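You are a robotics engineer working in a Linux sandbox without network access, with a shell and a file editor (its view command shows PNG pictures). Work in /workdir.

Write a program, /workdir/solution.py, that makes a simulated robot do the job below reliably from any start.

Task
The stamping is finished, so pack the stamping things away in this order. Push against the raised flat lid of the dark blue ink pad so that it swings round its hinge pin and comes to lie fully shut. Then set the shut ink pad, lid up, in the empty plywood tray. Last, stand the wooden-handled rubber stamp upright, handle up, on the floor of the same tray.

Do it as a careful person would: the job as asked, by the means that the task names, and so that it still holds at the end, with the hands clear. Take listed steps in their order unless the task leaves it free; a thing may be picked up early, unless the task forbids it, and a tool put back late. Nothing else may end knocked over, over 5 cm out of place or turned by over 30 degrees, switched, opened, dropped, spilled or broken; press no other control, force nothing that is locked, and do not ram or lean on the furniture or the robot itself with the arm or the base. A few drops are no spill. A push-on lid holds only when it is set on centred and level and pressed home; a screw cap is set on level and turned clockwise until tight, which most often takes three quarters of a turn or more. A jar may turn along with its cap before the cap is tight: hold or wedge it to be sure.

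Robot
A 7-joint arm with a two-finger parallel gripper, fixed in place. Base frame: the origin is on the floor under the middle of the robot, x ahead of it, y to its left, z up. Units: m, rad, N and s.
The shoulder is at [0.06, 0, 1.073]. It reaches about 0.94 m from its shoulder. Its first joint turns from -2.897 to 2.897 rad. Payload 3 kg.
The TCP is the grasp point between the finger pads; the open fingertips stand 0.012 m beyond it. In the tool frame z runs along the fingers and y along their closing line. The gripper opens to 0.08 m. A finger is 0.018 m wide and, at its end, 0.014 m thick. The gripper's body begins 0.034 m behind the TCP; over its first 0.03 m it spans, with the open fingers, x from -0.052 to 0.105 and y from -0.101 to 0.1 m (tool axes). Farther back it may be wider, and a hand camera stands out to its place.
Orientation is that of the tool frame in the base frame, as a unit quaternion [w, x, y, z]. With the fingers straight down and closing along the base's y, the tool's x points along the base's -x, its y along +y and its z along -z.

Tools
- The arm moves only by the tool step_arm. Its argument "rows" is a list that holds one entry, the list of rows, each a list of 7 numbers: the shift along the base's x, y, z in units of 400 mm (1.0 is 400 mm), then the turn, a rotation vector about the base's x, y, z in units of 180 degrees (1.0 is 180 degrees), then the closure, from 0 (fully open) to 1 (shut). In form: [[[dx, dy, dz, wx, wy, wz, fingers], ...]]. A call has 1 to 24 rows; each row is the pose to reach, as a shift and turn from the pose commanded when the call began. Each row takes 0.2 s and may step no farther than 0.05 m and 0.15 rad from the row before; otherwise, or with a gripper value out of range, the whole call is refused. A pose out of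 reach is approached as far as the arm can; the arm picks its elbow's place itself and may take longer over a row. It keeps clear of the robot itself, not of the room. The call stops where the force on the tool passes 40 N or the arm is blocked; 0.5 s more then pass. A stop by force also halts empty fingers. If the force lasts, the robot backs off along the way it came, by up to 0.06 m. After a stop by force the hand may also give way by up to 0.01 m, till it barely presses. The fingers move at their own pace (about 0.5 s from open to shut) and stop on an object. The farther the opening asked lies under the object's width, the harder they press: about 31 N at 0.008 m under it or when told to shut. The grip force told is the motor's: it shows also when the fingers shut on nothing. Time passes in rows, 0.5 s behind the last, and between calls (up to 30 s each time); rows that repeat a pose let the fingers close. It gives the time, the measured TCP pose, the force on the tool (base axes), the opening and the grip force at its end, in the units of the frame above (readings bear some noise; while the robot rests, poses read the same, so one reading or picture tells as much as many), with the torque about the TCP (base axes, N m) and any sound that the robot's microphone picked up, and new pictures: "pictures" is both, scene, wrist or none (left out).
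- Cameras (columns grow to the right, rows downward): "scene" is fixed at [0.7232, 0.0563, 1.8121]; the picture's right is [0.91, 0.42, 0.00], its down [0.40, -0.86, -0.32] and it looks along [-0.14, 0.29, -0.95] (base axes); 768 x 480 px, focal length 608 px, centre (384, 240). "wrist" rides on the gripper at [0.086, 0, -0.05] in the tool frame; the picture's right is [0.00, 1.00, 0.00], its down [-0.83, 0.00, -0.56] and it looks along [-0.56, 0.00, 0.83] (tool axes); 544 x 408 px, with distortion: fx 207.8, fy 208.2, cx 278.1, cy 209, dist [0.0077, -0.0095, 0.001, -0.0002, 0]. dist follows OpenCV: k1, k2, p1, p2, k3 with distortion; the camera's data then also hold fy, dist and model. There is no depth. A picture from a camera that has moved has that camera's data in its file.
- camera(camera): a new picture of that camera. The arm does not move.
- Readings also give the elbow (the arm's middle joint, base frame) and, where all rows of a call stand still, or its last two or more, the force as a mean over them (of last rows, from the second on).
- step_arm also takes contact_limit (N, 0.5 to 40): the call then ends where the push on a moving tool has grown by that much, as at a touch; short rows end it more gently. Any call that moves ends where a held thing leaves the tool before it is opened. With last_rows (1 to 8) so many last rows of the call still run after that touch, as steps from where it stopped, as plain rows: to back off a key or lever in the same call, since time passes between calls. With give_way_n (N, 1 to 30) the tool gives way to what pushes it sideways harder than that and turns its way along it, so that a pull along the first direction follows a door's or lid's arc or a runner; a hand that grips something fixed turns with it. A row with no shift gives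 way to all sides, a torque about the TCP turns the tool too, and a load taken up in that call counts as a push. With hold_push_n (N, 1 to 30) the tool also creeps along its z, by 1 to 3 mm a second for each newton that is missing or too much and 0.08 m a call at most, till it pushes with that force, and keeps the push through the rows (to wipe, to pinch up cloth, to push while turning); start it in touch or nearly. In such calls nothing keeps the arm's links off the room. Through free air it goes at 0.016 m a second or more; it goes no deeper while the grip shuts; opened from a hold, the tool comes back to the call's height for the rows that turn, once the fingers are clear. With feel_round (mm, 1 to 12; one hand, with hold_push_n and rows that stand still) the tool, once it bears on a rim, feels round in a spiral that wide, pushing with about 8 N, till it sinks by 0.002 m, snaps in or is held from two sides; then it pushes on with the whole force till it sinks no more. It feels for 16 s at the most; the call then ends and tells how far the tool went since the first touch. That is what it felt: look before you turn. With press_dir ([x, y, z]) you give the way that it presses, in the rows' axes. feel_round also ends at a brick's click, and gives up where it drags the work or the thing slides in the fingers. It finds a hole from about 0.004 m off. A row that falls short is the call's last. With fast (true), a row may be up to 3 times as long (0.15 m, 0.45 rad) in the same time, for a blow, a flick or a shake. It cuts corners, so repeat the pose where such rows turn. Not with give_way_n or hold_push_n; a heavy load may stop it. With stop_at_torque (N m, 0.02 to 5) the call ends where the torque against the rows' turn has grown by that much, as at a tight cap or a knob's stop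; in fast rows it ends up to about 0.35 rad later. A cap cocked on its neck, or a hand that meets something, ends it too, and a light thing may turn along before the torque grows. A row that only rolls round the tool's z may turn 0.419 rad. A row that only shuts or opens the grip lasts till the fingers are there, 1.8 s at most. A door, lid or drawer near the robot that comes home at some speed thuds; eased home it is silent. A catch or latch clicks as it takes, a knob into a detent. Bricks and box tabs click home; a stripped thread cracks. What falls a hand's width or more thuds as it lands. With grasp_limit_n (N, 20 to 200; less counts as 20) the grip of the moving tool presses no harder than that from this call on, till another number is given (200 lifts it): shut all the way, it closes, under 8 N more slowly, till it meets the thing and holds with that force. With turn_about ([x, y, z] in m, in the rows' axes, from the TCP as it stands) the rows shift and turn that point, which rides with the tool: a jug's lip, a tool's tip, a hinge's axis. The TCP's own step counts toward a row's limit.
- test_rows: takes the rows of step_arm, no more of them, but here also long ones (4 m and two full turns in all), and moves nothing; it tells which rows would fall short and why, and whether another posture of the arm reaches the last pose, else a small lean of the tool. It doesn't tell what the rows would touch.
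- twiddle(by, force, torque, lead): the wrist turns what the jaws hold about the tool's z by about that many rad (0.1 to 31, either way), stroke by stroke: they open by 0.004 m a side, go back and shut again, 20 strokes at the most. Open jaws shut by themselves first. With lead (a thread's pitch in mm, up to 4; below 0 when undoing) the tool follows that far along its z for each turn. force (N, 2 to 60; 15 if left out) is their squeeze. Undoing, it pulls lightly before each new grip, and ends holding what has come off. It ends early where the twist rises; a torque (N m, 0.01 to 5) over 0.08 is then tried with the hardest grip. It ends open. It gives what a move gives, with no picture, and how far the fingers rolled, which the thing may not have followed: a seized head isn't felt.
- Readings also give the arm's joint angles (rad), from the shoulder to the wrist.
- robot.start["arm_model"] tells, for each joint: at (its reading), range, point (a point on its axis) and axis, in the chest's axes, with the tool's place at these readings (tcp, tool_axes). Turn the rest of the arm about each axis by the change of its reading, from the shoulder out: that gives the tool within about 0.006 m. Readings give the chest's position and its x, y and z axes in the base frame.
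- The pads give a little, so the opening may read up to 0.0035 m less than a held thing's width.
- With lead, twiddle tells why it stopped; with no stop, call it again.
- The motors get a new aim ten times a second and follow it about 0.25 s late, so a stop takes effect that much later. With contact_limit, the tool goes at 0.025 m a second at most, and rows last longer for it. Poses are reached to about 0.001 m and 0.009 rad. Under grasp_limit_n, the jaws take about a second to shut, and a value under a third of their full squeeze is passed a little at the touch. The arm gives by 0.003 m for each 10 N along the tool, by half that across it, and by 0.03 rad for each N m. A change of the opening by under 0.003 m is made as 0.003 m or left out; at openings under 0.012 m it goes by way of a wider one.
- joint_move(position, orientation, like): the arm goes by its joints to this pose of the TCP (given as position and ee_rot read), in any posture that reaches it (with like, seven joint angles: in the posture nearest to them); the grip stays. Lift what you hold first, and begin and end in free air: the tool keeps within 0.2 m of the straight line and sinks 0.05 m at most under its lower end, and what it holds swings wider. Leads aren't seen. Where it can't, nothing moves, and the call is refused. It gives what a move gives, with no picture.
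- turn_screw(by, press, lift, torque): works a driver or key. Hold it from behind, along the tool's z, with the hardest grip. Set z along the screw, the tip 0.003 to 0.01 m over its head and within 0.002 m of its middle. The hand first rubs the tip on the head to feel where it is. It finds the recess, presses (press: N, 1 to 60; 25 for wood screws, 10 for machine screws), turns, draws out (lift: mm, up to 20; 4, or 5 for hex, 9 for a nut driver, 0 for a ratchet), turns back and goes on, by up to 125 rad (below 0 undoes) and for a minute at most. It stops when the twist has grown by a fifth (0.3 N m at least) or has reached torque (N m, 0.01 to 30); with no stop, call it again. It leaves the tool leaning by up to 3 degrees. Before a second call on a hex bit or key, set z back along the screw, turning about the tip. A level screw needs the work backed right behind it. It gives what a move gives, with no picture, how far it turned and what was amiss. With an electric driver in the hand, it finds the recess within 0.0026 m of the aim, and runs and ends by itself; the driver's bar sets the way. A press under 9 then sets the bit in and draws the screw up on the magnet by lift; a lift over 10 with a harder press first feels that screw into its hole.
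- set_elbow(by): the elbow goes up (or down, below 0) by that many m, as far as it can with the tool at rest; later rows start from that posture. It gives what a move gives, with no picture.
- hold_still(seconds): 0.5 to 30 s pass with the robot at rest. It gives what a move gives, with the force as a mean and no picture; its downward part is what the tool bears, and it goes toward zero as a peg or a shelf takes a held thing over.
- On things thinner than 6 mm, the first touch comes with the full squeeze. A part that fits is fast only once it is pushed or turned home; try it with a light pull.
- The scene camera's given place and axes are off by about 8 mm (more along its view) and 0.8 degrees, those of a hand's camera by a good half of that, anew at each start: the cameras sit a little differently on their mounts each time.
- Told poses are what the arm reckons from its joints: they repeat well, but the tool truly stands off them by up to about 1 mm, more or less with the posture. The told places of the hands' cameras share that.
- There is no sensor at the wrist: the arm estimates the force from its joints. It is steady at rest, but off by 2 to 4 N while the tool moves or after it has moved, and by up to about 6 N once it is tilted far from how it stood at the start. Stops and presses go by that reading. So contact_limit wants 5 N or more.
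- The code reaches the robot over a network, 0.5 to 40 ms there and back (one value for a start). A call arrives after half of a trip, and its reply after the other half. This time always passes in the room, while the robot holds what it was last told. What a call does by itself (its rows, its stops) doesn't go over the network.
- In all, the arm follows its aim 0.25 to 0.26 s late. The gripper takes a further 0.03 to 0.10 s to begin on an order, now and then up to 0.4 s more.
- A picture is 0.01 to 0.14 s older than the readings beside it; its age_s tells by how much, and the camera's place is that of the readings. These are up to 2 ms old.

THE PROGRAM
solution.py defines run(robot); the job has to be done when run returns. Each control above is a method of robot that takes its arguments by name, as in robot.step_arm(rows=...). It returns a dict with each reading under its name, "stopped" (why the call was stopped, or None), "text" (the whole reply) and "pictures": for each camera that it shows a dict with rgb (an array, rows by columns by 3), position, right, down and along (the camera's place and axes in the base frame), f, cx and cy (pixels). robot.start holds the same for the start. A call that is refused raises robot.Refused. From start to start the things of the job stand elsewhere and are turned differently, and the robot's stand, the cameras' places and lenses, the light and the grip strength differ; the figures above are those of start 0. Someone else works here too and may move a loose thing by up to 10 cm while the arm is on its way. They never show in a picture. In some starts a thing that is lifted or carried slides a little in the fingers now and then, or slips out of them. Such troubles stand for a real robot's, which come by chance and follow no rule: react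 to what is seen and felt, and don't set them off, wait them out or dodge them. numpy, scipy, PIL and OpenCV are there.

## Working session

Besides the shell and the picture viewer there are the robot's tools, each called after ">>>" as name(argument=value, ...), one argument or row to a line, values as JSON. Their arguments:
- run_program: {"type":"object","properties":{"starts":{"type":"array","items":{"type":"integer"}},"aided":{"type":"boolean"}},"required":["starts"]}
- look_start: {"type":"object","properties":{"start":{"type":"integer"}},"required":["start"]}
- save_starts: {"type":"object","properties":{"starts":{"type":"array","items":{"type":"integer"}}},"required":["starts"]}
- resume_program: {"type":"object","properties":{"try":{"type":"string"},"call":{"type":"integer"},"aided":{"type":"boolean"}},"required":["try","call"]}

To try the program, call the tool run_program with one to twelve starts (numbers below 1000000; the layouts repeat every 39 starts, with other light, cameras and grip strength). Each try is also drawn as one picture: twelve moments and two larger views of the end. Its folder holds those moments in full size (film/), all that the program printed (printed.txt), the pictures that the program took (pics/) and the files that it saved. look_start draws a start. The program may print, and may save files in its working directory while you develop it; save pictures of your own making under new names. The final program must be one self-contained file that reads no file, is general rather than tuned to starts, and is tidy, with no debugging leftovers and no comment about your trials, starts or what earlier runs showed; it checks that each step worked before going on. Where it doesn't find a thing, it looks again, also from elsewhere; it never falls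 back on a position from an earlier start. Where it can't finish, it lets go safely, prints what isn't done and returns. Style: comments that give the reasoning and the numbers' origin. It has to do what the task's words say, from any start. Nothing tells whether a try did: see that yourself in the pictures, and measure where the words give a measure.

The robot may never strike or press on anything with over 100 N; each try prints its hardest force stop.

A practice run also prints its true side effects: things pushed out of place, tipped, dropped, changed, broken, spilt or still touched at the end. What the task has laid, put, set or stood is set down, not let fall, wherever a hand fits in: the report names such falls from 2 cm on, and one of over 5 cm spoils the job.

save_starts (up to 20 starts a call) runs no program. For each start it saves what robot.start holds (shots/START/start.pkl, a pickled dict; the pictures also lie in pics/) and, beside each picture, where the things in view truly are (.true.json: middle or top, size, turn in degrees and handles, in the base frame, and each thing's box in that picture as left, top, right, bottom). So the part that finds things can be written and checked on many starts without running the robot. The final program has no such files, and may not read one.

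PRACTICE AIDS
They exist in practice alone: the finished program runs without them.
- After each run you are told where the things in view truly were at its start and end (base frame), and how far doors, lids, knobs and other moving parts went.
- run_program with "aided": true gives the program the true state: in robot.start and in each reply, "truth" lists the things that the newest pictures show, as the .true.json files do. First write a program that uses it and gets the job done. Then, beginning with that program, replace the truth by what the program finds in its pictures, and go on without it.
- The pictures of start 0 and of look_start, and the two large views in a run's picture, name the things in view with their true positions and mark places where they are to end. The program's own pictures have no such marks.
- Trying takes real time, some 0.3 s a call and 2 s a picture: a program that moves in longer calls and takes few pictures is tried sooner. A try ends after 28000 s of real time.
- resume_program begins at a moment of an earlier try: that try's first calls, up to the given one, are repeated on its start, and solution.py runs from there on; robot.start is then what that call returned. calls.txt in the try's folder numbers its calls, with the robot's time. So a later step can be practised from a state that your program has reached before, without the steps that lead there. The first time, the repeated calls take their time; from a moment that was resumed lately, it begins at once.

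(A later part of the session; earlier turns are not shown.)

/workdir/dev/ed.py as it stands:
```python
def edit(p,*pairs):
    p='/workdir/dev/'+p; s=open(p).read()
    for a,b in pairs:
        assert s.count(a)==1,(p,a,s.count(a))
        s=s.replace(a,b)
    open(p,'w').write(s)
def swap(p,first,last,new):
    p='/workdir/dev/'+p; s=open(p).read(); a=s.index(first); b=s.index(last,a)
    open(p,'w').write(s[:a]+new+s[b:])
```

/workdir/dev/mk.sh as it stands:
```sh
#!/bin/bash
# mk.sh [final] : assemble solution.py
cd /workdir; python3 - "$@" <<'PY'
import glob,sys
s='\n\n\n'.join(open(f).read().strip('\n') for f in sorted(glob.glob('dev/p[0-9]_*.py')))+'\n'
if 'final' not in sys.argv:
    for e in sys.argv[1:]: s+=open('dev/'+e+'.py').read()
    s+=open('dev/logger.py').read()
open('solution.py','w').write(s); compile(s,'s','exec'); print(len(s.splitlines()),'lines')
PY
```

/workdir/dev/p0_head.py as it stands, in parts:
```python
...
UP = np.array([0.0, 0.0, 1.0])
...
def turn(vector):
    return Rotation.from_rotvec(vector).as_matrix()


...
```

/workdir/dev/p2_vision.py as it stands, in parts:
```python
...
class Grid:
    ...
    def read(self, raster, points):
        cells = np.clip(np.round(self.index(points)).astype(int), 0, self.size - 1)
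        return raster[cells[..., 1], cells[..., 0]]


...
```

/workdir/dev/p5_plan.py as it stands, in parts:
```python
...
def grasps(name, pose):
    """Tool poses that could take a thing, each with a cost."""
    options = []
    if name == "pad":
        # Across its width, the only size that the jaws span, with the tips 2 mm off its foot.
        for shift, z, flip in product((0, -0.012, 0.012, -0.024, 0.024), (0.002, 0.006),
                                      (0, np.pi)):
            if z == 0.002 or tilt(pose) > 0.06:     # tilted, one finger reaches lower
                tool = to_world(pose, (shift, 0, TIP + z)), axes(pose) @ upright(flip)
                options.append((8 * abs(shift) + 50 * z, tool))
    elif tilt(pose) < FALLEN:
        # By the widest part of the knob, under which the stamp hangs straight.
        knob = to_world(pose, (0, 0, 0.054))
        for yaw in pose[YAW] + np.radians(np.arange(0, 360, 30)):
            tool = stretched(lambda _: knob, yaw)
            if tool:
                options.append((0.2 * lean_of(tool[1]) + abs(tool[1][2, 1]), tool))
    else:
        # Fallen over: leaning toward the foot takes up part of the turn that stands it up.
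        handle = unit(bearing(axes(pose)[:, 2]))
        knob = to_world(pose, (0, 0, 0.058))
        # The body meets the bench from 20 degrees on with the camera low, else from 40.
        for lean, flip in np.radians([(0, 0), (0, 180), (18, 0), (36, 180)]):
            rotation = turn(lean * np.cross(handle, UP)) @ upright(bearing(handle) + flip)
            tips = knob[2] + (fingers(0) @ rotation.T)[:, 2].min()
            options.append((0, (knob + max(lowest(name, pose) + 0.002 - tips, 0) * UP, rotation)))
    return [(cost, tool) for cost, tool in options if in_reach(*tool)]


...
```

```bash
cd /workdir && cat dev/p2_vision.py dev/p3_search.py; cat dev/t_up.py
```

```text
# ------------------------------------------------------------------------------ pictures

# The stated error of the wrist camera's pose: 5 mm (more along its view) and half a degree.
MOUNT_SPREAD = np.array([0.005, 0.005, 0.009, 0.008, 0.008, 0.008])


def ramp(value, low, high):
    return np.clip((value - low) / (high - low), 0, 1).astype(np.float32)


def fill(image, points, value=1):
    """Paint the convex hull of 2-D points, to a sixteenth of a pixel."""
    corners = np.round(np.clip(points, -2e4, 2e4) * 16).astype(np.int32)
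    cv2.fillConvexPoly(image, cv2.convexHull(corners), value, shift=4)


def disc(radius):
    return cv2.getStructuringElement(cv2.MORPH_ELLIPSE, (2 * radius + 1,) * 2)


def sample(image, pixels):
    pixels = pixels.astype(np.float32)
    return cv2.remap(image, pixels[..., 0], pixels[..., 1], cv2.INTER_LINEAR)


class View:
    """A picture with its camera, its colour classes and the mask of what the robot hides."""

    def __init__(self, picture, robot_parts, tcp=(0,) * 3, mount=(0,) * 6):
        self.rgb = np.asarray(picture["rgb"], np.float32)
        self.told_position = np.asarray(picture["position"], float)
        self.told_axes = Rotation.from_matrix(np.column_stack(
            [picture["right"], picture["down"], picture["along"]])).as_matrix()
        self.focal = np.array([picture["f"], picture.get("fy", picture["f"])])
        self.centre = np.array([picture["cx"], picture["cy"]]) - 0.5
        self.dist = picture.get("dist", np.zeros(5))
        self.tcp = np.asarray(tcp)
        self.set_mount(mount)
        self.classify()
        self.clear = np.ones(self.rgb.shape[:2], np.float32)
        for part in robot_parts:
            self.hide(part)
        self.clear[:2] = self.clear[-2:] = self.clear[:, :2] = self.clear[:, -2:] = 0

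    def hide(self, points):
        fill(self.clear, self.project(points), 0)

    def set_mount(self, mount):
        """Correct the told pose by a shift, and a turn about the TCP, in the camera's axes."""
        self.axes = self.told_axes @ turn(mount[3:])
        self.position = (self.told_position + self.told_axes @ (mount[:3] + self.tcp)
                         - self.axes @ self.tcp)

    def classify(self):
        # Log colour ratios do not change with shade; the grey bench gives the white balance.
        log = np.log(cv2.GaussianBlur(self.rgb, (0, 0), 0.7) + 8)
        blue = log[..., 2] - log[..., 0]
        green = log[..., 1] - (log[..., 0] + log[..., 2]) / 2
        light = log.mean(2)
        neutral = (abs(blue) < 0.2) & (abs(green) < 0.1) & (light > np.log(70))
        if neutral.any():
            blue, green, light = (c - np.median(c[neutral]) for c in (blue, green, light))
        light = np.exp(light)
        # In (blue, green) the pad is at (0.6, -0.2), the stamp's handle at (-0.9, 0), its
        # block at (-0.8, 0.15), the tray at (-0.5, 0.08) and the floor at (-0.4, 0.03).
        hue = green / np.maximum(abs(blue), 0.05)
        strong = ramp(-blue, 0.45, 0.65)
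        grey = ramp(-np.hypot(blue, 2 * green), -0.22, -0.14)
        self.colour = {
            "blue": ramp(blue, 0.08, 0.25) * ramp(-hue, 0.05, 0.18),
            "wood": ramp(-blue, 0.15, 0.3) * ramp(hue, 0.0, 0.06) * ramp(-hue, -0.3, -0.23),
            "ochre": strong * ramp(hue, 0.06, 0.12) * ramp(-hue, -0.29, -0.23),
            "russet": strong * ramp(hue, -0.12, -0.07) * ramp(-hue, -0.12, -0.06),
            "grey": grey * ramp(light, 0.25, 0.4),      # the bench, even in shadow
            "pale": grey * ramp(light, 0.45, 0.6),      # not the robot's dark stand
            "any": np.ones_like(grey),
        }
        # What sets each thing off from its surroundings; the pad's rim is nearly black.
        self.relief = {
            "pad": np.clip(ramp(blue, 0.0, 0.4) + 0.7 * ramp(-light, -0.45, -0.25)
                           * ramp(blue, -0.15, 0.0), 0, 1),
            "tray": ramp(-blue, 0.05, 0.45),
            "stamp": ramp(-blue, 0.15, 0.85),
        }

    def project(self, points):
        local = (points - self.position) @ self.axes
        depth = np.maximum(local[..., 2], 0.005)
        x, y = local[..., 0] / depth, local[..., 1] / depth
        k1, k2, p1, p2, k3 = self.dist
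        r2 = np.minimum(x * x + y * y, 3.0)     # the lens model holds within the picture only
        gain = 1 + r2 * (k1 + r2 * (k2 + r2 * k3)) + 2 * np.clip(p1 * y + p2 * x, -0.01, 0.01)
        return np.stack([x * gain + p2 * r2, y * gain + p1 * r2], -1) * self.focal + self.centre

    def cast(self, points, z):
        """Where points appear on the plane at height z, as seen from this camera."""
        rays = points - self.position
        return self.position[:2] + rays[:, :2] * (z - self.position[2]) / np.minimum(
            rays[:, 2:], -0.01)


class Grid:
    """A square raster on a level plane."""

    def __init__(self, middle, half, cell, z):
        self.cell, self.z = cell, z
        self.size = 2 * int(round(half / cell)) + 1
        self.corner = np.asarray(middle[:2], float) - cell * (self.size // 2)
        steps = np.arange(self.size) * cell
        x, y = np.meshgrid(self.corner[0] + steps, self.corner[1] + steps)
        self.points = np.dstack([x, y, np.full_like(x, z)])

    def index(self, points):
        return (np.asarray(points)[..., :2] - self.corner) / self.cell

    def blank(self):
        return np.zeros((self.size, self.size), np.float32)

    def top_view(self, view):
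        """The colour classes of a picture laid onto this raster, and where they are known."""
        pixels = view.project(self.points)
        seen = sample(view.clear, pixels)
        return {name: sample(c, pixels) * seen for name, c in view.colour.items()}, seen

    def read(self, raster, points):
        cells = np.clip(np.round(self.index(points)).astype(int), 0, self.size - 1)
        return raster[cells[..., 1], cells[..., 0]]


def outline(view, parts):
    """Points about every 3 px along the visible outline of a set of convex parts.

    Each is given as two vertex numbers and a fraction, with its pixel and outward normal.
    """
    pixels = view.project(np.vstack([points for points, _ in parts]))
    hulls, first = [], 0
    for points, _ in parts:
        own = np.arange(first, first + len(points))
        hulls.append(own[cv2.convexHull(pixels[own].astype(np.float32),
                                        returnPoints=False).ravel()])
        first += len(points)
    sides = []
    for hull in hulls:
        along = np.roll(pixels[hull], -1, 0) - pixels[hull]
        length = np.maximum(np.linalg.norm(along, axis=1), 1e-6)
        sides.append((length, np.c_[along[:, 1], -along[:, 0]] / length[:, None]))
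    rows = []
    for k, (hull, (length, normal)) in enumerate(zip(hulls, sides)):
        ends = np.cumsum(length)
        run = np.linspace(0, ends[-1], int(np.clip(ends[-1] / 3, 12, 160)), endpoint=False)
        side = np.searchsorted(ends, run, side="right")
        part = 1 - (ends[side] - run) / length[side]
        a, b = hull[side], np.roll(hull, -1)[side]
        at = pixels[a] + part[:, None] * (pixels[b] - pixels[a])
        keep = np.ones(len(at), bool)
        for m, (other, (_, other_normal)) in enumerate(zip(hulls, sides)):
            if m != k:
                probe = (at + 1.5 * normal[side])[:, None] - pixels[other]
                keep &= (probe * other_normal).sum(2).max(1) > 1.0
        rows.append(np.c_[a, b, part, normal[side]][keep])
    rows = np.vstack(rows)
    return rows[:, 0].astype(int), rows[:, 1].astype(int), rows[:, 2:3], rows[:, 3:]


def find_edges(view, name, pixels, normals, reach):
    """The distance along each normal to the thing's edge, whether one was found, and
    whether that stretch of the outline is in view at all."""
    steps = np.arange(-reach - 4, reach + 4.1, 0.5)
    line = pixels[:, None] + steps[:, None] * normals[:, None]
    clear = sample(view.clear, line)
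    total = np.cumsum(sample(view.relief[name], line), 1)
    at = np.arange(8, len(steps) - 8)
    drop = (total[:, at - 1] - total[:, at - 7] - total[:, at + 6] + total[:, at]) / 6
    drop *= np.minimum(clear[:, at - 5], clear[:, at + 5]) > 0.99
    best = at[np.argmax(drop * (1 - 0.4 * (steps[at] / reach) ** 2), 1)]
    rows = np.arange(len(pixels))
    # The edge is where the colour changes fastest from the thing's to its background's.
    # The tray's rim is as light as the bench, so there only the hue counts.
    shades = np.atleast_3d(sample(view.relief[name] if name == "tray" else view.rgb, line))
    near = shades[rows[:, None], best[:, None] + np.arange(-6, 7)]
    change = near[:, -2:].mean(1) - near[:, :2].mean(1)
    slope = np.maximum(((near[:, 2:] - near[:, :-2]) * change[:, None]).sum(2), 0)
    weight = np.maximum(slope - 0.5 * slope.max(1, keepdims=True), 0) + 1e-9
    offset = steps[best] + weight @ np.arange(-2.5, 2.6, 0.5) / weight.sum(1)
    return offset, drop[rows, best - 8] > 0.25, clear[:, len(steps) // 2] > 0.99


def sideways_error(views):
    """How far the wrist camera sits to the right of its told place, by where it sees the
    gap between the open fingers; None if their dark pads cannot be made out."""
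    # The fingers are dark in every view, while what lies behind them changes.
    light = np.max([view.rgb.mean(2) for view in views], 0)
    view = views[0]
    middle = view.project(view.position + view.axes @ view.tcp)
    scale = view.tcp[2] / view.focal[0]
    steps = np.arange(0.028, 0.052, 0.0001)     # outward, across the pads at 0.04 m
    edges = []
    for side in (1, -1):
        line = np.dstack(np.meshgrid(middle[0] + side * steps / scale,
                                     middle[1] + np.arange(-20, 21)))
        shade = sample(light, line)
        dark = shade < (shade[:, :20].mean(1, keepdims=True) + shade.min(1, keepdims=True)) / 2
        crossed = shade.min(1) < 0.4 * shade[:, :20].min(1)
        edges.append(np.where(crossed, steps[dark.argmax(1)], np.nan))
    errors = (edges[1] - edges[0]) / 2
    return np.nanmedian(errors) if np.isfinite(errors).sum() > 10 else None


def fit(name, pose, spread, views, reaches=(12, 7, 4, 3, 2), mount=None):
    """Fit a thing's outline to the edges in some views.

    spread says how far each number may be from its first guess (0 holds it). With a mount
    and six more spreads, the wrist camera's pose error is fitted too. Returns the pose, the
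    share of the visible outline that lies on edges, and the mount.
    """
    prior = np.r_[pose, np.zeros(6) if mount is None else mount]
    state = prior.copy()
    free = np.flatnonzero(spread)

    def predict(values, chosen):
        points = vertices(name, values[:7])
        result = []
        for view, (a, b, part, _) in zip(views, chosen):
            if mount is not None:
                view.set_mount(values[7:])
            result.append(view.project(points[a] + part * (points[b] - points[a])))
        return result

    for reach in reaches:
        chosen = [outline(view, shape(name, state[:7])) for view in views]
        pixels = predict(state, chosen)
        edges = [find_edges(v, name, p, c[3], reach) for v, p, c in zip(views, pixels, chosen)]
        offset, found, visible = (np.concatenate(column) for column in zip(*edges))
        normals, start = np.vstack([c[3] for c in chosen]), np.vstack(pixels)
        slopes = np.column_stack([
            ((np.vstack(predict(state + 1e-5 * np.eye(13)[k], chosen)) - start)
             * normals).sum(1) / 1e-5 for k in free])
        step = np.zeros(len(free))
        for scale in (reach, reach / 2, reach / 4, reach / 4):
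            miss = offset - slopes @ step
            # Neighbouring edge points share their errors, so each counts as good to 2 px.
            weight = found / (1 + (miss / scale) ** 2) ** 2 / 2.0 ** 2
            step = np.linalg.solve(
                slopes.T * weight @ slopes + np.diag(spread[free] ** -2.0),
                slopes.T @ (weight * offset) + (prior - state)[free] / spread[free] ** 2)
        state[free] += step
    predict(state, chosen)
    on_edge = found & visible & (abs(offset - slopes @ step) < 1.6)
    return state[:7], on_edge.sum() / max(visible.sum(), 0.25 * len(visible)), state[7:]


def tray_has_gone(view, tray):
    """Whether the grey bench shows where the nearby part of the tray's rim should be."""
    x, y = TRAY_HALF - 0.005
    rim = to_world(tray, np.vstack([box(span(-x, x, 0.003), (-y, y), (TRAY_TOP - 0.002,)),
                                    box((-x, x), span(-y, y, 0.003), (TRAY_TOP - 0.002,))]))
    pixels = view.project(rim)[None]
    # Farther off the rim is seen at so flat an angle that it shines grey itself.
    seen = (sample(view.clear, pixels) > 0.99) & (np.linalg.norm(rim - view.position, axis=1) < 0.13)
    # A shift across the tray bares one of its sides, a quarter or more of what is in view.
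    return (seen & (sample(view.colour["grey"], pixels) > 0.5)).sum() > 0.22 * max(seen.sum(), 20)


def lid_gapes(view, pad):
    """Whether the held pad's base has sagged from its lid, at the end nearer the camera."""
    end = np.copysign(PAD_HALF[0], to_local(pad, view.position)[0])
    seam = view.project(to_world(pad, box((end,), np.linspace(-0.029, 0.021, 100), (0.012,))))
    across = seam[:, None] + np.outer(np.arange(-50, 15), (0, 1))
    # A narrow gap shows as a wedge by the free edge, less than half as light as the pad.
    light = cv2.blur(np.log(sample(view.rgb.mean(2), across[:24, -29:]) + 8), (1, 5))
    wedge = np.median(cv2.morphologyEx(light, cv2.MORPH_BLACKHAT, np.ones((1, 13))).max(1))
    # With a wide gap, the base's lower edge runs askew, by 4 px at 6 degrees.
    foot = (sample(view.colour["blue"], across) > 0.5).argmax(1)
    return wedge > 0.75 or abs(np.median(foot[10:30]) - np.median(foot[-20:])) > 5

# ------------------------------------------------------------------------ finding things

def guesses(name):
    """The ways in which a thing can rest, as poses over the origin."""
    if name == "pad":
        return [[0, 0, BENCH_Z, yaw, 0, 0, lid] for lid in np.radians([105, 50, 0])
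                for yaw in np.radians(np.arange(0, 360, 10))]
    poses = [[0, 0, BENCH_Z, yaw, 0, 0, 0]
             for yaw in np.radians(np.arange(0, 180, 6 if name == "tray" else 12))]
    if name == "stamp":
        # Fallen over, it lies on a long side of its block, or on an end and on the knob.
        for yaw in np.radians(np.arange(0, 360, 12)):
            poses.append([0, 0, BENCH_Z + STAMP_HALF[1], yaw, 0, np.pi / 2, 0])
            poses.append([0, 0, BENCH_Z + 0.033, yaw, np.radians(110), 0, 0])
    return poses


def masks(name, pose, canvas, place):
    """The thing's silhouette for each of its colours; place maps its points to the canvas."""
    drawn = {}
    for points, colour in shape(name, pose):
        part = np.zeros(canvas, np.float32)
        fill(part, place(points))
        for other in drawn.values():
            other *= 1 - part       # parts are listed from the bottom up
        drawn[colour] = np.maximum(drawn.get(colour, 0), part)
    return drawn


def colour_match(view, name, pose):
    """How well the worst part has its own colour, and how much of the thing is in view."""
    drawn = masks(name, pose, view.clear.shape, view.project)
    whole = sum(drawn.values())
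    area = cv2.contourArea(cv2.convexHull(view.project(vertices(name, pose)).astype(np.float32)))
    shares = [(view.colour[colour] * part * view.clear).sum() / (part * view.clear).sum()
              for colour, part in drawn.items() if (part * view.clear).sum() > 0.08 * whole.sum()]
    in_picture = min(1.0, 1.5 * whole.sum() / max(area, 1))    # the hull also spans the gaps
    return min(shares, default=0.0), in_picture * (whole * view.clear).sum() / max(whole.sum(), 1)


def blobs(view, name, middle, radius, bench):
    """Middles of the patches that have the thing's colour and about its size, on the bench."""
    grid = Grid(middle, radius, 0.003, BENCH_Z + 0.015)
    colour, least, most = {"pad": ("blue", 0.0015, 0.05), "tray": ("wood", 0.005, 0.06),
                           "stamp": ("russet", 0.00012, 0.006)}[name]       # areas in m2
    patch = grid.top_view(view)[0][colour] > 0.5
    if name == "tray":
        patch &= bench.depth(grid.points) > 0.025       # the floor is wood as well
    patch = cv2.morphologyEx(patch.astype(np.uint8), cv2.MORPH_CLOSE, disc(1))
    _, _, stats, centres = cv2.connectedComponentsWithStats(patch)
    areas = stats[:, cv2.CC_STAT_AREA] * grid.cell ** 2
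    found = [grid.corner + centres[k] * grid.cell for k in range(1, len(areas))
             if least < areas[k] < most]
    found = [xy for xy in found if bench.depth(xy) > -0.05 and apart(xy, SHOULDER) < 0.98]
    return sorted(found, key=lambda xy: apart(xy, middle))[:6]


def match(view, name, xy, bench, poses=None):
    """The resting poses whose silhouettes best cover the patch at xy."""
    if name == "stamp":     # the patch is the knob, which shows beyond the stamp's foot
        xy = xy + (view.position[:2] - xy) * 0.02 / (view.position[2] - BENCH_Z)
    cell, half = (0.0015, 0.1) if name == "stamp" else (0.003, 0.16)
    stencil = Grid(xy, half, cell, BENCH_Z + 0.015)
    grid = Grid(xy, half + 0.07, cell, stencil.z)
    colour, seen = grid.top_view(view)
    on_bench = ramp(bench.depth(grid.points), 0.0, 0.02)
    gain = {"blue": 2.5 * colour["blue"] - seen,
            "wood": (2 * colour["wood"] - seen) * np.maximum(on_bench, 1 - colour["wood"]),
            "ochre": 2.5 * colour["ochre"] + colour["russet"] - seen,
            "russet": 2.5 * colour["russet"] + colour["ochre"] - seen,
            "any": 1.5 * colour["ochre"]}
    ranked = []
    for guess in poses or guesses(name):
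        pose = np.array(guess, float)
        pose[:2] = xy
        drawn = masks(name, pose, (stencil.size,) * 2,
                      lambda points: stencil.index(view.cast(points, stencil.z)))
        score = sum(cv2.matchTemplate(gain[c], part, cv2.TM_CCORR) for c, part in drawn.items())
        _, peak, _, corner = cv2.minMaxLoc(score)
        pose[:2] += grid.corner + np.array(corner) * cell - stencil.corner
        ranked.append((peak, pose))
    ranked.sort(key=lambda entry: -entry[0])
    distinct = [ranked[0][1]]
    for peak, pose in ranked[1:]:
        if peak > 0.75 * ranked[0][0] and all(
                np.abs(wrap(pose[YAW:] - other[YAW:])).max() > 0.3 for other in distinct):
            distinct.append(pose)
    return distinct[:4]


def freedom(name, loose=False):
    """Spread of a first guess: flat on its support, or loose in height and tilt as well."""
    z, slant = (0.01, 0.2) if loose else (0, 0)
    return np.array([0.02, 0.02, z, 0.3, slant, slant, 0.3 * (name == "pad")])


def detect(view, name, middle, radius, bench):
    """The best fit of a thing within radius of middle in one view, or None."""
    best, best_score = None, 0.2
    for xy in blobs(view, name, middle, radius, bench):
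        for guess in match(view, name, xy, bench):
            size = view.focal[0] * 0.008 / np.linalg.norm(guess[:3] - view.position)
            first = int(np.clip(size, 3, 12))       # 8 mm, the error of a coarse match
            pose, share, _ = fit(name, guess, freedom(name), [view], (first, first, 3, 2))
            tint, visible = colour_match(view, name, pose)
            score = share ** 2 * tint * np.sqrt(visible)
            if visible > 0.4 and score > best_score:
                best, best_score = pose, score
    return best


class Bench:
    """The bench's edges and its clutter, from scene pictures."""

    def __init__(self):
        self.grid = Grid(SHOULDER, 1.1, 0.005, BENCH_Z)
        self.votes, self.busy = self.grid.blank(), self.grid.blank()
        self.free = self.grid.blank() + 1
        self.edges = []

    def add_outline(self, view):
        """The front edge and the two ends are the lines that best fence in the pale grey."""
        colour, seen = self.grid.top_view(view)
        # What is not pale counts half, or the tray would pass for the floor beyond an end.
        self.votes = np.where(seen > 0.99, 1.5 * colour["pale"] - 0.5, self.votes)
        known = self.votes[::2, ::2] != 0
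        points, votes = self.grid.points[::2, ::2][known], self.votes[::2, ::2][known]

        def borders(front):
            inside, edges = votes, []
            for angle in (front, front + np.pi / 2, front - np.pi / 2):
                along = points @ unit(angle)
                beyond = np.cumsum(np.bincount(((along + 2) / 0.005).astype(int), inside)[::-1])
                edges.append((angle, beyond[::-1].argmax() * 0.005 - 2))
                inside = inside * (along > edges[-1][1])
            return inside.sum(), edges

        _, self.edges = max(borders(angle) for angle in np.radians(np.arange(360)))

    def add_clutter(self, view, things):
        """Whatever is coloured or dark on the bench, apart from the things of the job."""
        colour, seen = self.grid.top_view(view)
        own = self.grid.blank()
        for name, pose in things.items():
            fill(own, self.grid.index(view.cast(vertices(name, pose), BENCH_Z)))
        busy = ((colour["grey"] < 0.3) & (cv2.dilate(own, disc(4)) == 0)
                & (self.depth(self.grid.points) > 0.025))
        busy = cv2.morphologyEx(busy.astype(np.uint8), cv2.MORPH_OPEN, disc(1))
        self.busy = np.where(seen > 0.99, busy, self.busy)
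        self.free = self.grid.cell * cv2.distanceTransform(
            (self.busy == 0).astype(np.uint8), cv2.DIST_L2, 5)

    def depth(self, points):
        """How far points lie inside the bench's edges."""
        return np.min([points[..., :2] @ unit(angle)[:2] - at for angle, at in self.edges], 0)

    def room(self, points):
        """How far points lie from the clutter."""
        return self.grid.read(self.free, points)
exec(open('/workdir/dev/mod.py').read())
import json,time,collections
rng=np.random.default_rng(1); C=collections.Counter(); t0=time.time()
for i in range(0,39,int(sys.argv[1])):
    s=pickle.load(open(f'shots/{i}/start.pkl','rb')); T=truepose(json.load(open(f'shots/{i}/pics/000_scene.true.json'))['things'])
    v=View(s['pictures']['scene'],arm_silhouette(s,s['arm_model'])); b=Bench(); b.add_outline(v)
    F={n:detect(v,n,SHOULDER,1.1,b) for n in T}; b.add_clutter(v,{n:(p if p is not None else T[n]) for n,p in F.items()})
    now=tool_pose(s); sg=rng.choice([-1,1]); T['pad']=np.r_[to_world(T['tray'],(sg*.036,0,TRAY_FLOOR)),T['tray'][YAW],0,0,0]; sp=Space(b,T,'stamp')
    for kind in ('bench','bench','near','in','end'):
        for _ in range(500):
            if kind=='in': c=to_world(T['tray'],(-sg*rng.uniform(.03,.1),rng.uniform(-.05,.05),TRAY_FLOOR))
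            elif kind=='near': c=to_world(T['tray'],(rng.uniform(-.15,.15),rng.uniform(-.11,.11),0))
            else: f=rng.uniform(0,1); c=T['stamp'][:3]*(1-f)+T['tray'][:3]*f+np.r_[rng.normal(0,.02,2),0]
            st=np.r_[c,rng.uniform(0,6.28),*((np.radians(110),0) if kind=='end' else (0,np.pi/2)),0]; st[Z]+=c[2]-lowest('stamp',st)
            if gaps(skin('stamp',st)+.001*UP,sp.boxes).min()>0 and (kind=='in' or inset(st[None,:3],T['tray'])<-.01): break
        else: continue
        r=''
        for step in range(3):
            pl=standing_places(sp,st,()); g=plan_grasp(sp,st,pl,now)
            if g is not None:
                _,p,t=plan_landing(sp,hold_of(st,g),pl,g); r+='stand%.0f'%np.degrees(lean_of(g[1]))
                try: plan_route(sp,hold_of(st,g),raised(g,.045),raised(t,.045))
                except Trouble: r+=' NOROUTE'
                break
            pl=lying_places(sp,st,()); g=plan_grasp(sp,st,pl,now)
            if g is None: r+='NONE(%d places, %d grasps)'%(len(pl),sum(sp.hand_gap(t,.045)>MARGIN for _,t in grasps('stamp',st))); break
            st=plan_landing(sp,hold_of(st,g),pl,g)[1]; r+='lay '
        C[kind,r]+=1
for k in sorted(C): print(k,C[k])
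print(time.time()-t0)
```

```bash
cd /workdir && python3 - <<'E'
exec(open('dev/ed.py').read())
edit('dev/p5_plan.py',("turn(lean * np.cross(handle, UP))","turn(lean * np.cross(UP, handle))"))
E
dev/mk.sh; cat dev/mod.py; time python3 dev/t_up.py 2
```

```text
1760 lines
import glob,pickle,sys
sys.path.insert(0,'/workdir')
exec(''.join(open(f).read() for f in sorted(glob.glob('/workdir/dev/p[0-9]_*.py'))))
np.set_printoptions(precision=4,suppress=True,linewidth=160)
def draw(view,items,scale=1):
    im=view.rgb[:,:,::-1].astype(np.uint8).copy(); im[view.clear<.5]//=2
    im=cv2.resize(im,None,fx=scale,fy=scale,interpolation=cv2.INTER_CUBIC)
    for n,p in items:
        for pts,_ in shape(n,p):
            h=cv2.convexHull((((view.project(pts)+.5)*scale-.5)*16).astype(np.int32)); cv2.polylines(im,[h],True,(0,255,0),1,cv2.LINE_AA,4)
    return im
def truepose(T):
    d={}
    for x in T:
        n=x['name']
        if n=='ink pad': d['pad']=x
        if n=='lid of the ink pad': d['lid']=x
        if n=='rubber stamp': d['stamp']=x
        if n=='plywood tray' and 'top' in x: d['tray']=x
    o={}
    if 'pad' in d and 'lid' in d:
        ax=d['lid']['axis']; y=np.radians(d['pad']['yaw']); c=np.array(d['pad']['centre'])
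        if (np.array(d['lid']['pivot'])-c)@unit(y+np.pi/2)<0: y+=np.pi
        o['pad']=np.r_[c-UP*0.007,y,0,0,np.radians(d['lid']['now'])]
    if 'stamp' in d: o['stamp']=np.r_[np.array(d['stamp']['centre'])-UP*0.035,np.radians(d['stamp']['yaw']),0,0,0]
    if 'tray' in d: o['tray']=np.r_[np.array(d['tray']['top'])-UP*0.005,np.radians(d['tray']['yaw']),0,0,0]
    return o
def fing(l):
    q=l['ee_rot'];R=Rotation.from_quat([q[1],q[2],q[3],q[0]]).as_matrix();p=np.array(l['position']);w=l['width']/2
    P=[]
    for s in(1,-1):
        P.append(box((-.012,.012),(s*(w-.003),s*(w+.017)),(-.012,.015)))
        P.append(np.vstack([box((-.012,.012),(s*w,s*(w+.018)),(-.008,)),box((-.013,.015),(s*(w+.003),s*(w+.033)),(-.04,))]))
    P.append(box((-.05,.022),(-.11,.11),(-.034,-.06)))
    return [x@R.T+p for x in P]
('bench', 'NONE(75 places, 0 grasps)') 3
('bench', 'lay lay lay ') 37
('end', 'NONE(75 places, 0 grasps)') 2
('end', 'lay lay lay ') 18
('in', 'NONE(50 places, 0 grasps)') 1
('in', 'NONE(73 places, 0 grasps)') 1
('in', 'NONE(75 places, 0 grasps)') 15
('in', 'lay lay lay ') 3
('near', 'NONE(61 places, 0 grasps)') 1
('near', 'NONE(75 places, 0 grasps)') 1
('near', 'lay lay lay ') 18
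110.10142397880554Traceback (most recent call last):
  File "<stdin>", line 2, in <module>
  File "<string>", line 2, in edit
FileNotFoundError: [Errno 2] No such file or directory: '/workdir/dev/dev/p5_plan.py'

real	1m50.670s
user	1m48.195s
sys	0m1.381s
```

```bash
cd /workdir && cat dev/ed.py; python3 - <<'E'
exec(open('dev/ed.py').read())
edit('p5_plan.py',("turn(lean * np.cross(handle, UP))","turn(lean * np.cross(UP, handle))"))
E
dev/mk.sh; time python3 dev/t_up.py 3
```

```text
def edit(p,*pairs):
    p='/workdir/dev/'+p; s=open(p).read()
    for a,b in pairs:
        assert s.count(a)==1,(p,a,s.count(a))
        s=s.replace(a,b)
    open(p,'w').write(s)
def swap(p,first,last,new):
    p='/workdir/dev/'+p; s=open(p).read(); a=s.index(first); b=s.index(last,a)
    open(p,'w').write(s[:a]+new+s[b:])
1760 lines
('bench', 'NONE(62 places, 0 grasps)') 1
('bench', 'NONE(68 places, 0 grasps)') 1
('bench', 'NONE(72 places, 0 grasps)') 1
('bench', 'lay stand36') 1
('bench', 'stand18') 18
('bench', 'stand36') 4
('end', 'NONE(67 places, 0 grasps)') 1
('end', 'lay stand18') 3
('end', 'lay stand36') 1
('end', 'stand18') 8
('in', 'NONE(43 places, 0 grasps)') 1
('in', 'NONE(53 places, 0 grasps)') 1
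('in', 'NONE(54 places, 0 grasps)') 1
('in', 'NONE(57 places, 0 grasps)') 1
('in', 'NONE(59 places, 0 grasps)') 2
('in', 'NONE(60 places, 0 grasps)') 1
('in', 'NONE(62 places, 0 grasps)') 1
('in', 'NONE(64 places, 0 grasps)') 1
('in', 'NONE(65 places, 0 grasps)') 1
('in', 'NONE(67 places, 0 grasps)') 1
('in', 'lay stand18') 1
('in', 'stand36') 1
('near', 'NONE(55 places, 0 grasps)') 1
('near', 'NONE(58 places, 0 grasps)') 1
('near', 'NONE(65 places, 0 grasps)') 1
('near', 'lay stand18') 3
('near', 'stand18') 5
('near', 'stand36') 2
29.702550649642944
real	0m30.146s
user	0m30.270s
sys	0m0.543s
```

```bash
cd /workdir && grep -n "JAWS\|grasps(" dev/p*.py dev/t_plan.py dev/logger.py dev/inj.py; cat dev/logger.py dev/inj.py dev/t_plan.py
```

```text
dev/p5_plan.py:5:JAWS = {"pad": OPEN, "stamp": 0.045}    # the opening with which each thing is approached
dev/p5_plan.py:199:def grasps(name, pose):
dev/p5_plan.py:286:            if any(lean_of(tool[1]) > 0.3 and space.hand_gap(tool, JAWS["stamp"]) > MARGIN
dev/p5_plan.py:287:                   for _, tool in grasps("stamp", pose))]
dev/p5_plan.py:296:            gap = space.hand_gap(tool, max(JAWS[space.name], 0.06))
dev/p5_plan.py:307:    for cost, tool in grasps(space.name, pose):
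dev/p5_plan.py:308:        gap = space.hand_gap(tool, JAWS[space.name])
dev/p5_plan.py:322:    load = np.vstack([placed(footprint(space.name), hold), fingers(JAWS[space.name])[:24],
dev/p5_plan.py:350:    return any(space.hand_gap(tool, OPEN) > gap for _, tool in grasps("pad", pad))
dev/p6_job.py:246:        if JAWS[name] < OPEN:
dev/p6_job.py:247:            self.arm.grip(JAWS[name])
dev/p6_job.py:252:            self.arm.grip(JAWS[name])
dev/p6_job.py:325:        self.arm.grip(max(JAWS[name], 0.06))
dev/t_plan.py:11:    if not grasps('pad',pad) or apart(pad,SHOULDER)>.785:


# ======================= development logging =======================
import pickle as _pk, traceback as _tb, time as _time
_LOG=open('log.txt','w'); _TRUTH={}; _PICS=[]
np.set_printoptions(precision=4,suppress=True,linewidth=200)
def _log(*a): print(*a,file=_LOG,flush=True)
def _truepose(T):
    d={}
    if isinstance(T,dict): T=T.get('things',[])
    for x in T:
        n=x['name']
        if n=='ink pad': d['pad']=x
        if n=='lid of the ink pad': d['lid']=x
        if n=='rubber stamp': d['stamp']=x
        if n=='plywood tray' and 'top' in x: d['tray']=x
    o={}
    if 'pad' in d and 'lid' in d:
        y=np.radians(d['pad']['yaw']); c=np.array(d['pad']['centre'])
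        if (np.array(d['lid']['pivot'])-c)@unit(y+np.pi/2)<0: y+=np.pi
        o['pad']=np.r_[c-UP*0.007,y,np.radians(d['pad']['tilt']),0,np.radians(d['lid']['now'])]
    if 'stamp' in d: o['stamp']=np.r_[np.array(d['stamp']['centre'])-UP*0.035,np.radians(d['stamp']['yaw']),np.radians(d['stamp']['tilt']),0,0]
    if 'tray' in d: o['tray']=np.r_[np.array(d['tray']['top'])-UP*0.005,np.radians(d['tray']['yaw']),0,0,0]
    return o
def _err(n,p):
    t=_TRUTH.get(n)
    s='%s(%.3f %.3f %.3f y%.0f t%.0f%s)'%(n,*p[:3],np.degrees(wrap(p[3])),np.degrees(tilt(p)),' l%.1f'%np.degrees(p[6]) if n=='pad' else '')
    if t is not None:
        d=p-t; s+=' E[%.1f %.1f %.1f y%.1f%s%s]'%(*d[:3]*1e3,np.degrees(wrap(d[3]) if n=='pad' else wrap(2*d[3])/2),' L%.1f'%np.degrees(t[6]) if n=='pad' else '',' T%.0f'%np.degrees(t[4]) if t[4] else '')
    return s
class _R:
    def __init__(s,r): s.r=r; s.start=r.start; s.Refused=r.Refused; s.n=0; s.last=r.start
    def __getattr__(s,k):
        def f(**kw):
            s.n+=1; o=getattr(s.r,k)(**kw)
            if 'truth' in o and o.get('pictures'): _TRUTH.update(_truepose(o['truth']))
            if k=='camera':
                _PICS.append((s.n,kw['camera'],o['pictures'][kw['camera']],{a:b for a,b in {**s.last,**o}.items() if a!='pictures'},dict(_TRUTH)))
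            elif 'position' in o:
                s.last=o; p,R=tool_pose(o); pol=to_polar(p,R)
                _log('   #%d t%.1f %s n%d p%s lean%.0f rho%.2f q%.2f,%.2f F%s w%.4f %s %s'%(s.n,o['t'],k[:4],len(kw.get('rows',[[]])[0]),p,np.degrees(np.hypot(*pol[3:5])),pol[5],o['joint angles'][2],o['joint angles'][6],np.array(o['contact_force']),o['width'],kw.get('contact_limit',''),(o['stopped'] or '').replace('the force on the tool changed by as much as was asked','TOUCH').replace('stopped in row','r').replace('; the commanded pose is now the measured one','')[:120]))
            return o
        return f
def _wrap(cls,name,after=None):
    f=getattr(cls,name)
    def g(self,*a,**k):
        if after is None: _log('>',name,*[x for x in a if isinstance(x,(str,tuple)) and len(str(x))<40])
        try: r=f(self,*a,**k)
        except Trouble as e: _log('! %s: %s'%(name,e)); raise
        if after: after(self,a,r)
        return r
    setattr(cls,name,g)
for _n in ('shut_lid','pack_pad','pack_stamp','make_room','stand_up','push_off_rim'): _wrap(Job,_n)
for _n in ('take','put','lower','empty'): _wrap(Hand,_n)
_wrap(Eyes,'look')
_wrap(Eyes,'measure_askew',lambda s,a,r:_log('  ASKEW',_err(a[0],s.things[a[0]])))
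_wrap(Eyes,'survey',lambda s,a,r:_log('  survey',*[_err(n,s.things[n]) for n in a[0]]))
_wrap(Eyes,'calibrate',lambda s,a,r:_log('  mount',s.mount,_err('pad',s.things['pad'])))
_wrap(Eyes,'observe',lambda s,a,r:_log('  obs#%d'%_PICS[-1][0],_err(a[1],s.things[a[1]]),'unsure:',*[n for n in THINGS if n not in s.sure]))
_gapes=lid_gapes
def lid_gapes(v,p):
    r=_gapes(v,p); _log('  gapes#%d'%_PICS[-1][0],r,_err('pad',p)); return r
_wrap(Hand,'straddle')
_fit=fit
def fit(name,pose,spread,views,reaches=(12,7,4,3,2),mount=None):
    r=_fit(name,pose,spread,views,reaches,mount)
    if len(reaches)>4 or len(reaches)==3: _log('     fit',name,'n%d share %.2f'%(len(views),r[1]),'tint,vis %.2f %.2f'%colour_match(views[0],name,r[0]),_err(name,r[0]))
    return r
_run=run
def run(robot):
    t0=_time.time(); r=_R(robot)
    try: _run(r)
    except Exception: _log(_tb.format_exc()); print(_tb.format_exc()[-600:])
    _log('END calls',r.n,'real %.0f'%(_time.time()-t0)); _pk.dump(_PICS,open('pics.pkl','wb'))

# ---- fault injection (development only)
_F={}
_J0=Job.__init__
def _jinit(self,robot):
    _J0(self,robot)
    seed=int(np.asarray(robot.start['pictures']['scene']['rgb'])[::40,::40].sum()); rng=np.random.default_rng(seed)
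    _F.update(rng=rng,job=self,pad=[rng.uniform(-.06,-.005)]*DROP_PAD,stamp=[rng.uniform(-.06,.01) for _ in range(DROP_STAMP)],shove=sorted(rng.integers(4,22,SHOVES)),n=0)
Job.__init__=_jinit
_carry0=Hand.carry
def _carry(self,poses,step=0.02):
    todo=_F[self.name]
    if len(poses)>3 and todo:
        ks=[k for k,t in enumerate(poses) if self.tray_gap(t)<todo[0]]
        if ks and ks[0]>1:
            todo.pop(0); k=ks[0]; arm=self.arm
            if k>12: arm.go(poses[:k-10],step)
            path=poses[max(k-10,0) if k>12 else 0:k+3]; p0,r0=arm.pose; kk=len(path)-len(poses[k:k+3])+1
            op=0 if self.name=='pad' else .55
            rows=[[*(p-p0)/.4,*Rotation.from_matrix(r@r0.T).as_rotvec()/np.pi,1 if i<kk else op] for i,(p,r) in enumerate(path)]
            rows+=[rows[-1][:6]+[op]]*2
            arm.reading=arm.robot.step_arm(rows=[np.array(rows).tolist()]); _log('INJECT drop',self.name,'gap %.3f'%self.tray_gap(poses[k]))
            arm.closure=op; arm.rise(); arm.reading=dict(arm.reading,stopped='the held thing left the tool'); self.check_grip()
    return _carry0(self,poses,step)
Hand.carry=_carry
_trav0=Arm.travel
def _trav(self,target):
    _F['n']+=1
    return _trav0(self,target)
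Arm.travel=_trav
_next0=Job.next_step
def _next(self):
    # the remembered place of a thing is falsified, as if it had been moved since
    if _F['shove'] and _F['n']>=_F['shove'][0]:
        for name in THINGS:
            if name not in self.eyes.sure: self.eyes.look(name)
        _F['shove'].pop(0); rng=_F['rng']; name=THINGS[rng.integers(3)]
        if not (self.in_tray('pad') and name!='stamp'):
            d=rng.uniform(.03,.1)*unit(rng.uniform(0,6.3)); self.things[name][:3]+=d; self.things[name][YAW]+=rng.uniform(-.3,.3); _log('INJECT shove',name,d)
    return _next0(self)
Job.next_step=_next
DROP_PAD,DROP_STAMP,SHOVES=1,1,0
exec(open('/workdir/dev/mod.py').read())
import json,time
for i in map(int,sys.argv[1:]) if sys.argv[1:] else range(39):
    s=pickle.load(open(f'shots/{i}/start.pkl','rb')); T=truepose(json.load(open(f'shots/{i}/pics/000_scene.true.json'))['things'])
    v=View(s['pictures']['scene'],arm_silhouette(s,s['arm_model'])); b=Bench(); b.add_outline(v)
    F={n:detect(v,n,SHOULDER,1.1,b) for n in T}; b.add_clutter(v,{n:(p if p is not None else T[n]) for n,p in F.items()})
    now=tool_pose(s); t0=time.time(); sp=Space(b,T,'pad'); pad=T['pad'].copy()
    sw=plan_push(sp,pad,now); o='%2d r%.2f '%(i,apart(pad,SHOULDER))
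    o+='push NONE' if sw is None else 'push lean%2.0f rho%4.0f al%3.0f'%(np.degrees(max(np.arccos(-t[1][2,2]) for t in sw)),np.degrees(to_polar(*sw[0])[5]),1e3*to_local(pad,sw[-1][0])[0])
    o+=' %.1fs'%(time.time()-t0); t0=time.time(); pad[LID]=0
    if not grasps('pad',pad) or apart(pad,SHOULDER)>.785:
        sl=plan_slide(sp,pad,now)
        if sl is None: o+=' | slide NONE'
        else: d=at_height(sl[-1][0]-sl[0][0],0); pad[:3]+=d; o+=' | slide %.2f'%np.linalg.norm(d)
    o+=' %.1fs'%(time.time()-t0); t0=time.time()
    g=plan_grasp(sp,pad,tray_places(sp),now)
    if g is None: o+=' | grasp NONE'; pad=tray_places(sp)[0][1]
    else:
        h=hold_of(pad,g); _,pl,t=plan_landing(sp,h,tray_places(sp),g); r=plan_route(sp,h,raised(g,.036),raised(t,.031))
        o+=' | grasp %3.0f place %3.0f climb %.0f via %.2f/%.2f'%(1e3*to_local(pad,g[0])[0],1e3*to_local(T['tray'],pl[:3])[0],1e3*(r[0][0][2]-g[0][2]),apart(r[0][0],r[1][0])+apart(r[1][0],r[2][0]),apart(r[0][0],r[2][0])); pad=pl
    o+=' %.1fs'%(time.time()-t0); t0=time.time()
    T['pad']=pad; sp=Space(b,T,'stamp'); P=tray_places(sp); g=plan_grasp(sp,T['stamp'],P,now)
    if g is None: o+=' | stamp NONE'
    else:
        h=hold_of(T['stamp'],g); _,pl,t=plan_landing(sp,h,P,g); r=plan_route(sp,h,raised(g,.036),raised(t,.031)); o+=' | st lean%2.0f %s'%(np.degrees(np.arccos(-g[1][2,2])),np.round(1e3*to_local(T['tray'],pl[:3])[:2]))
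    print(o,'%.1fs'%(time.time()-t0),flush=True)
```

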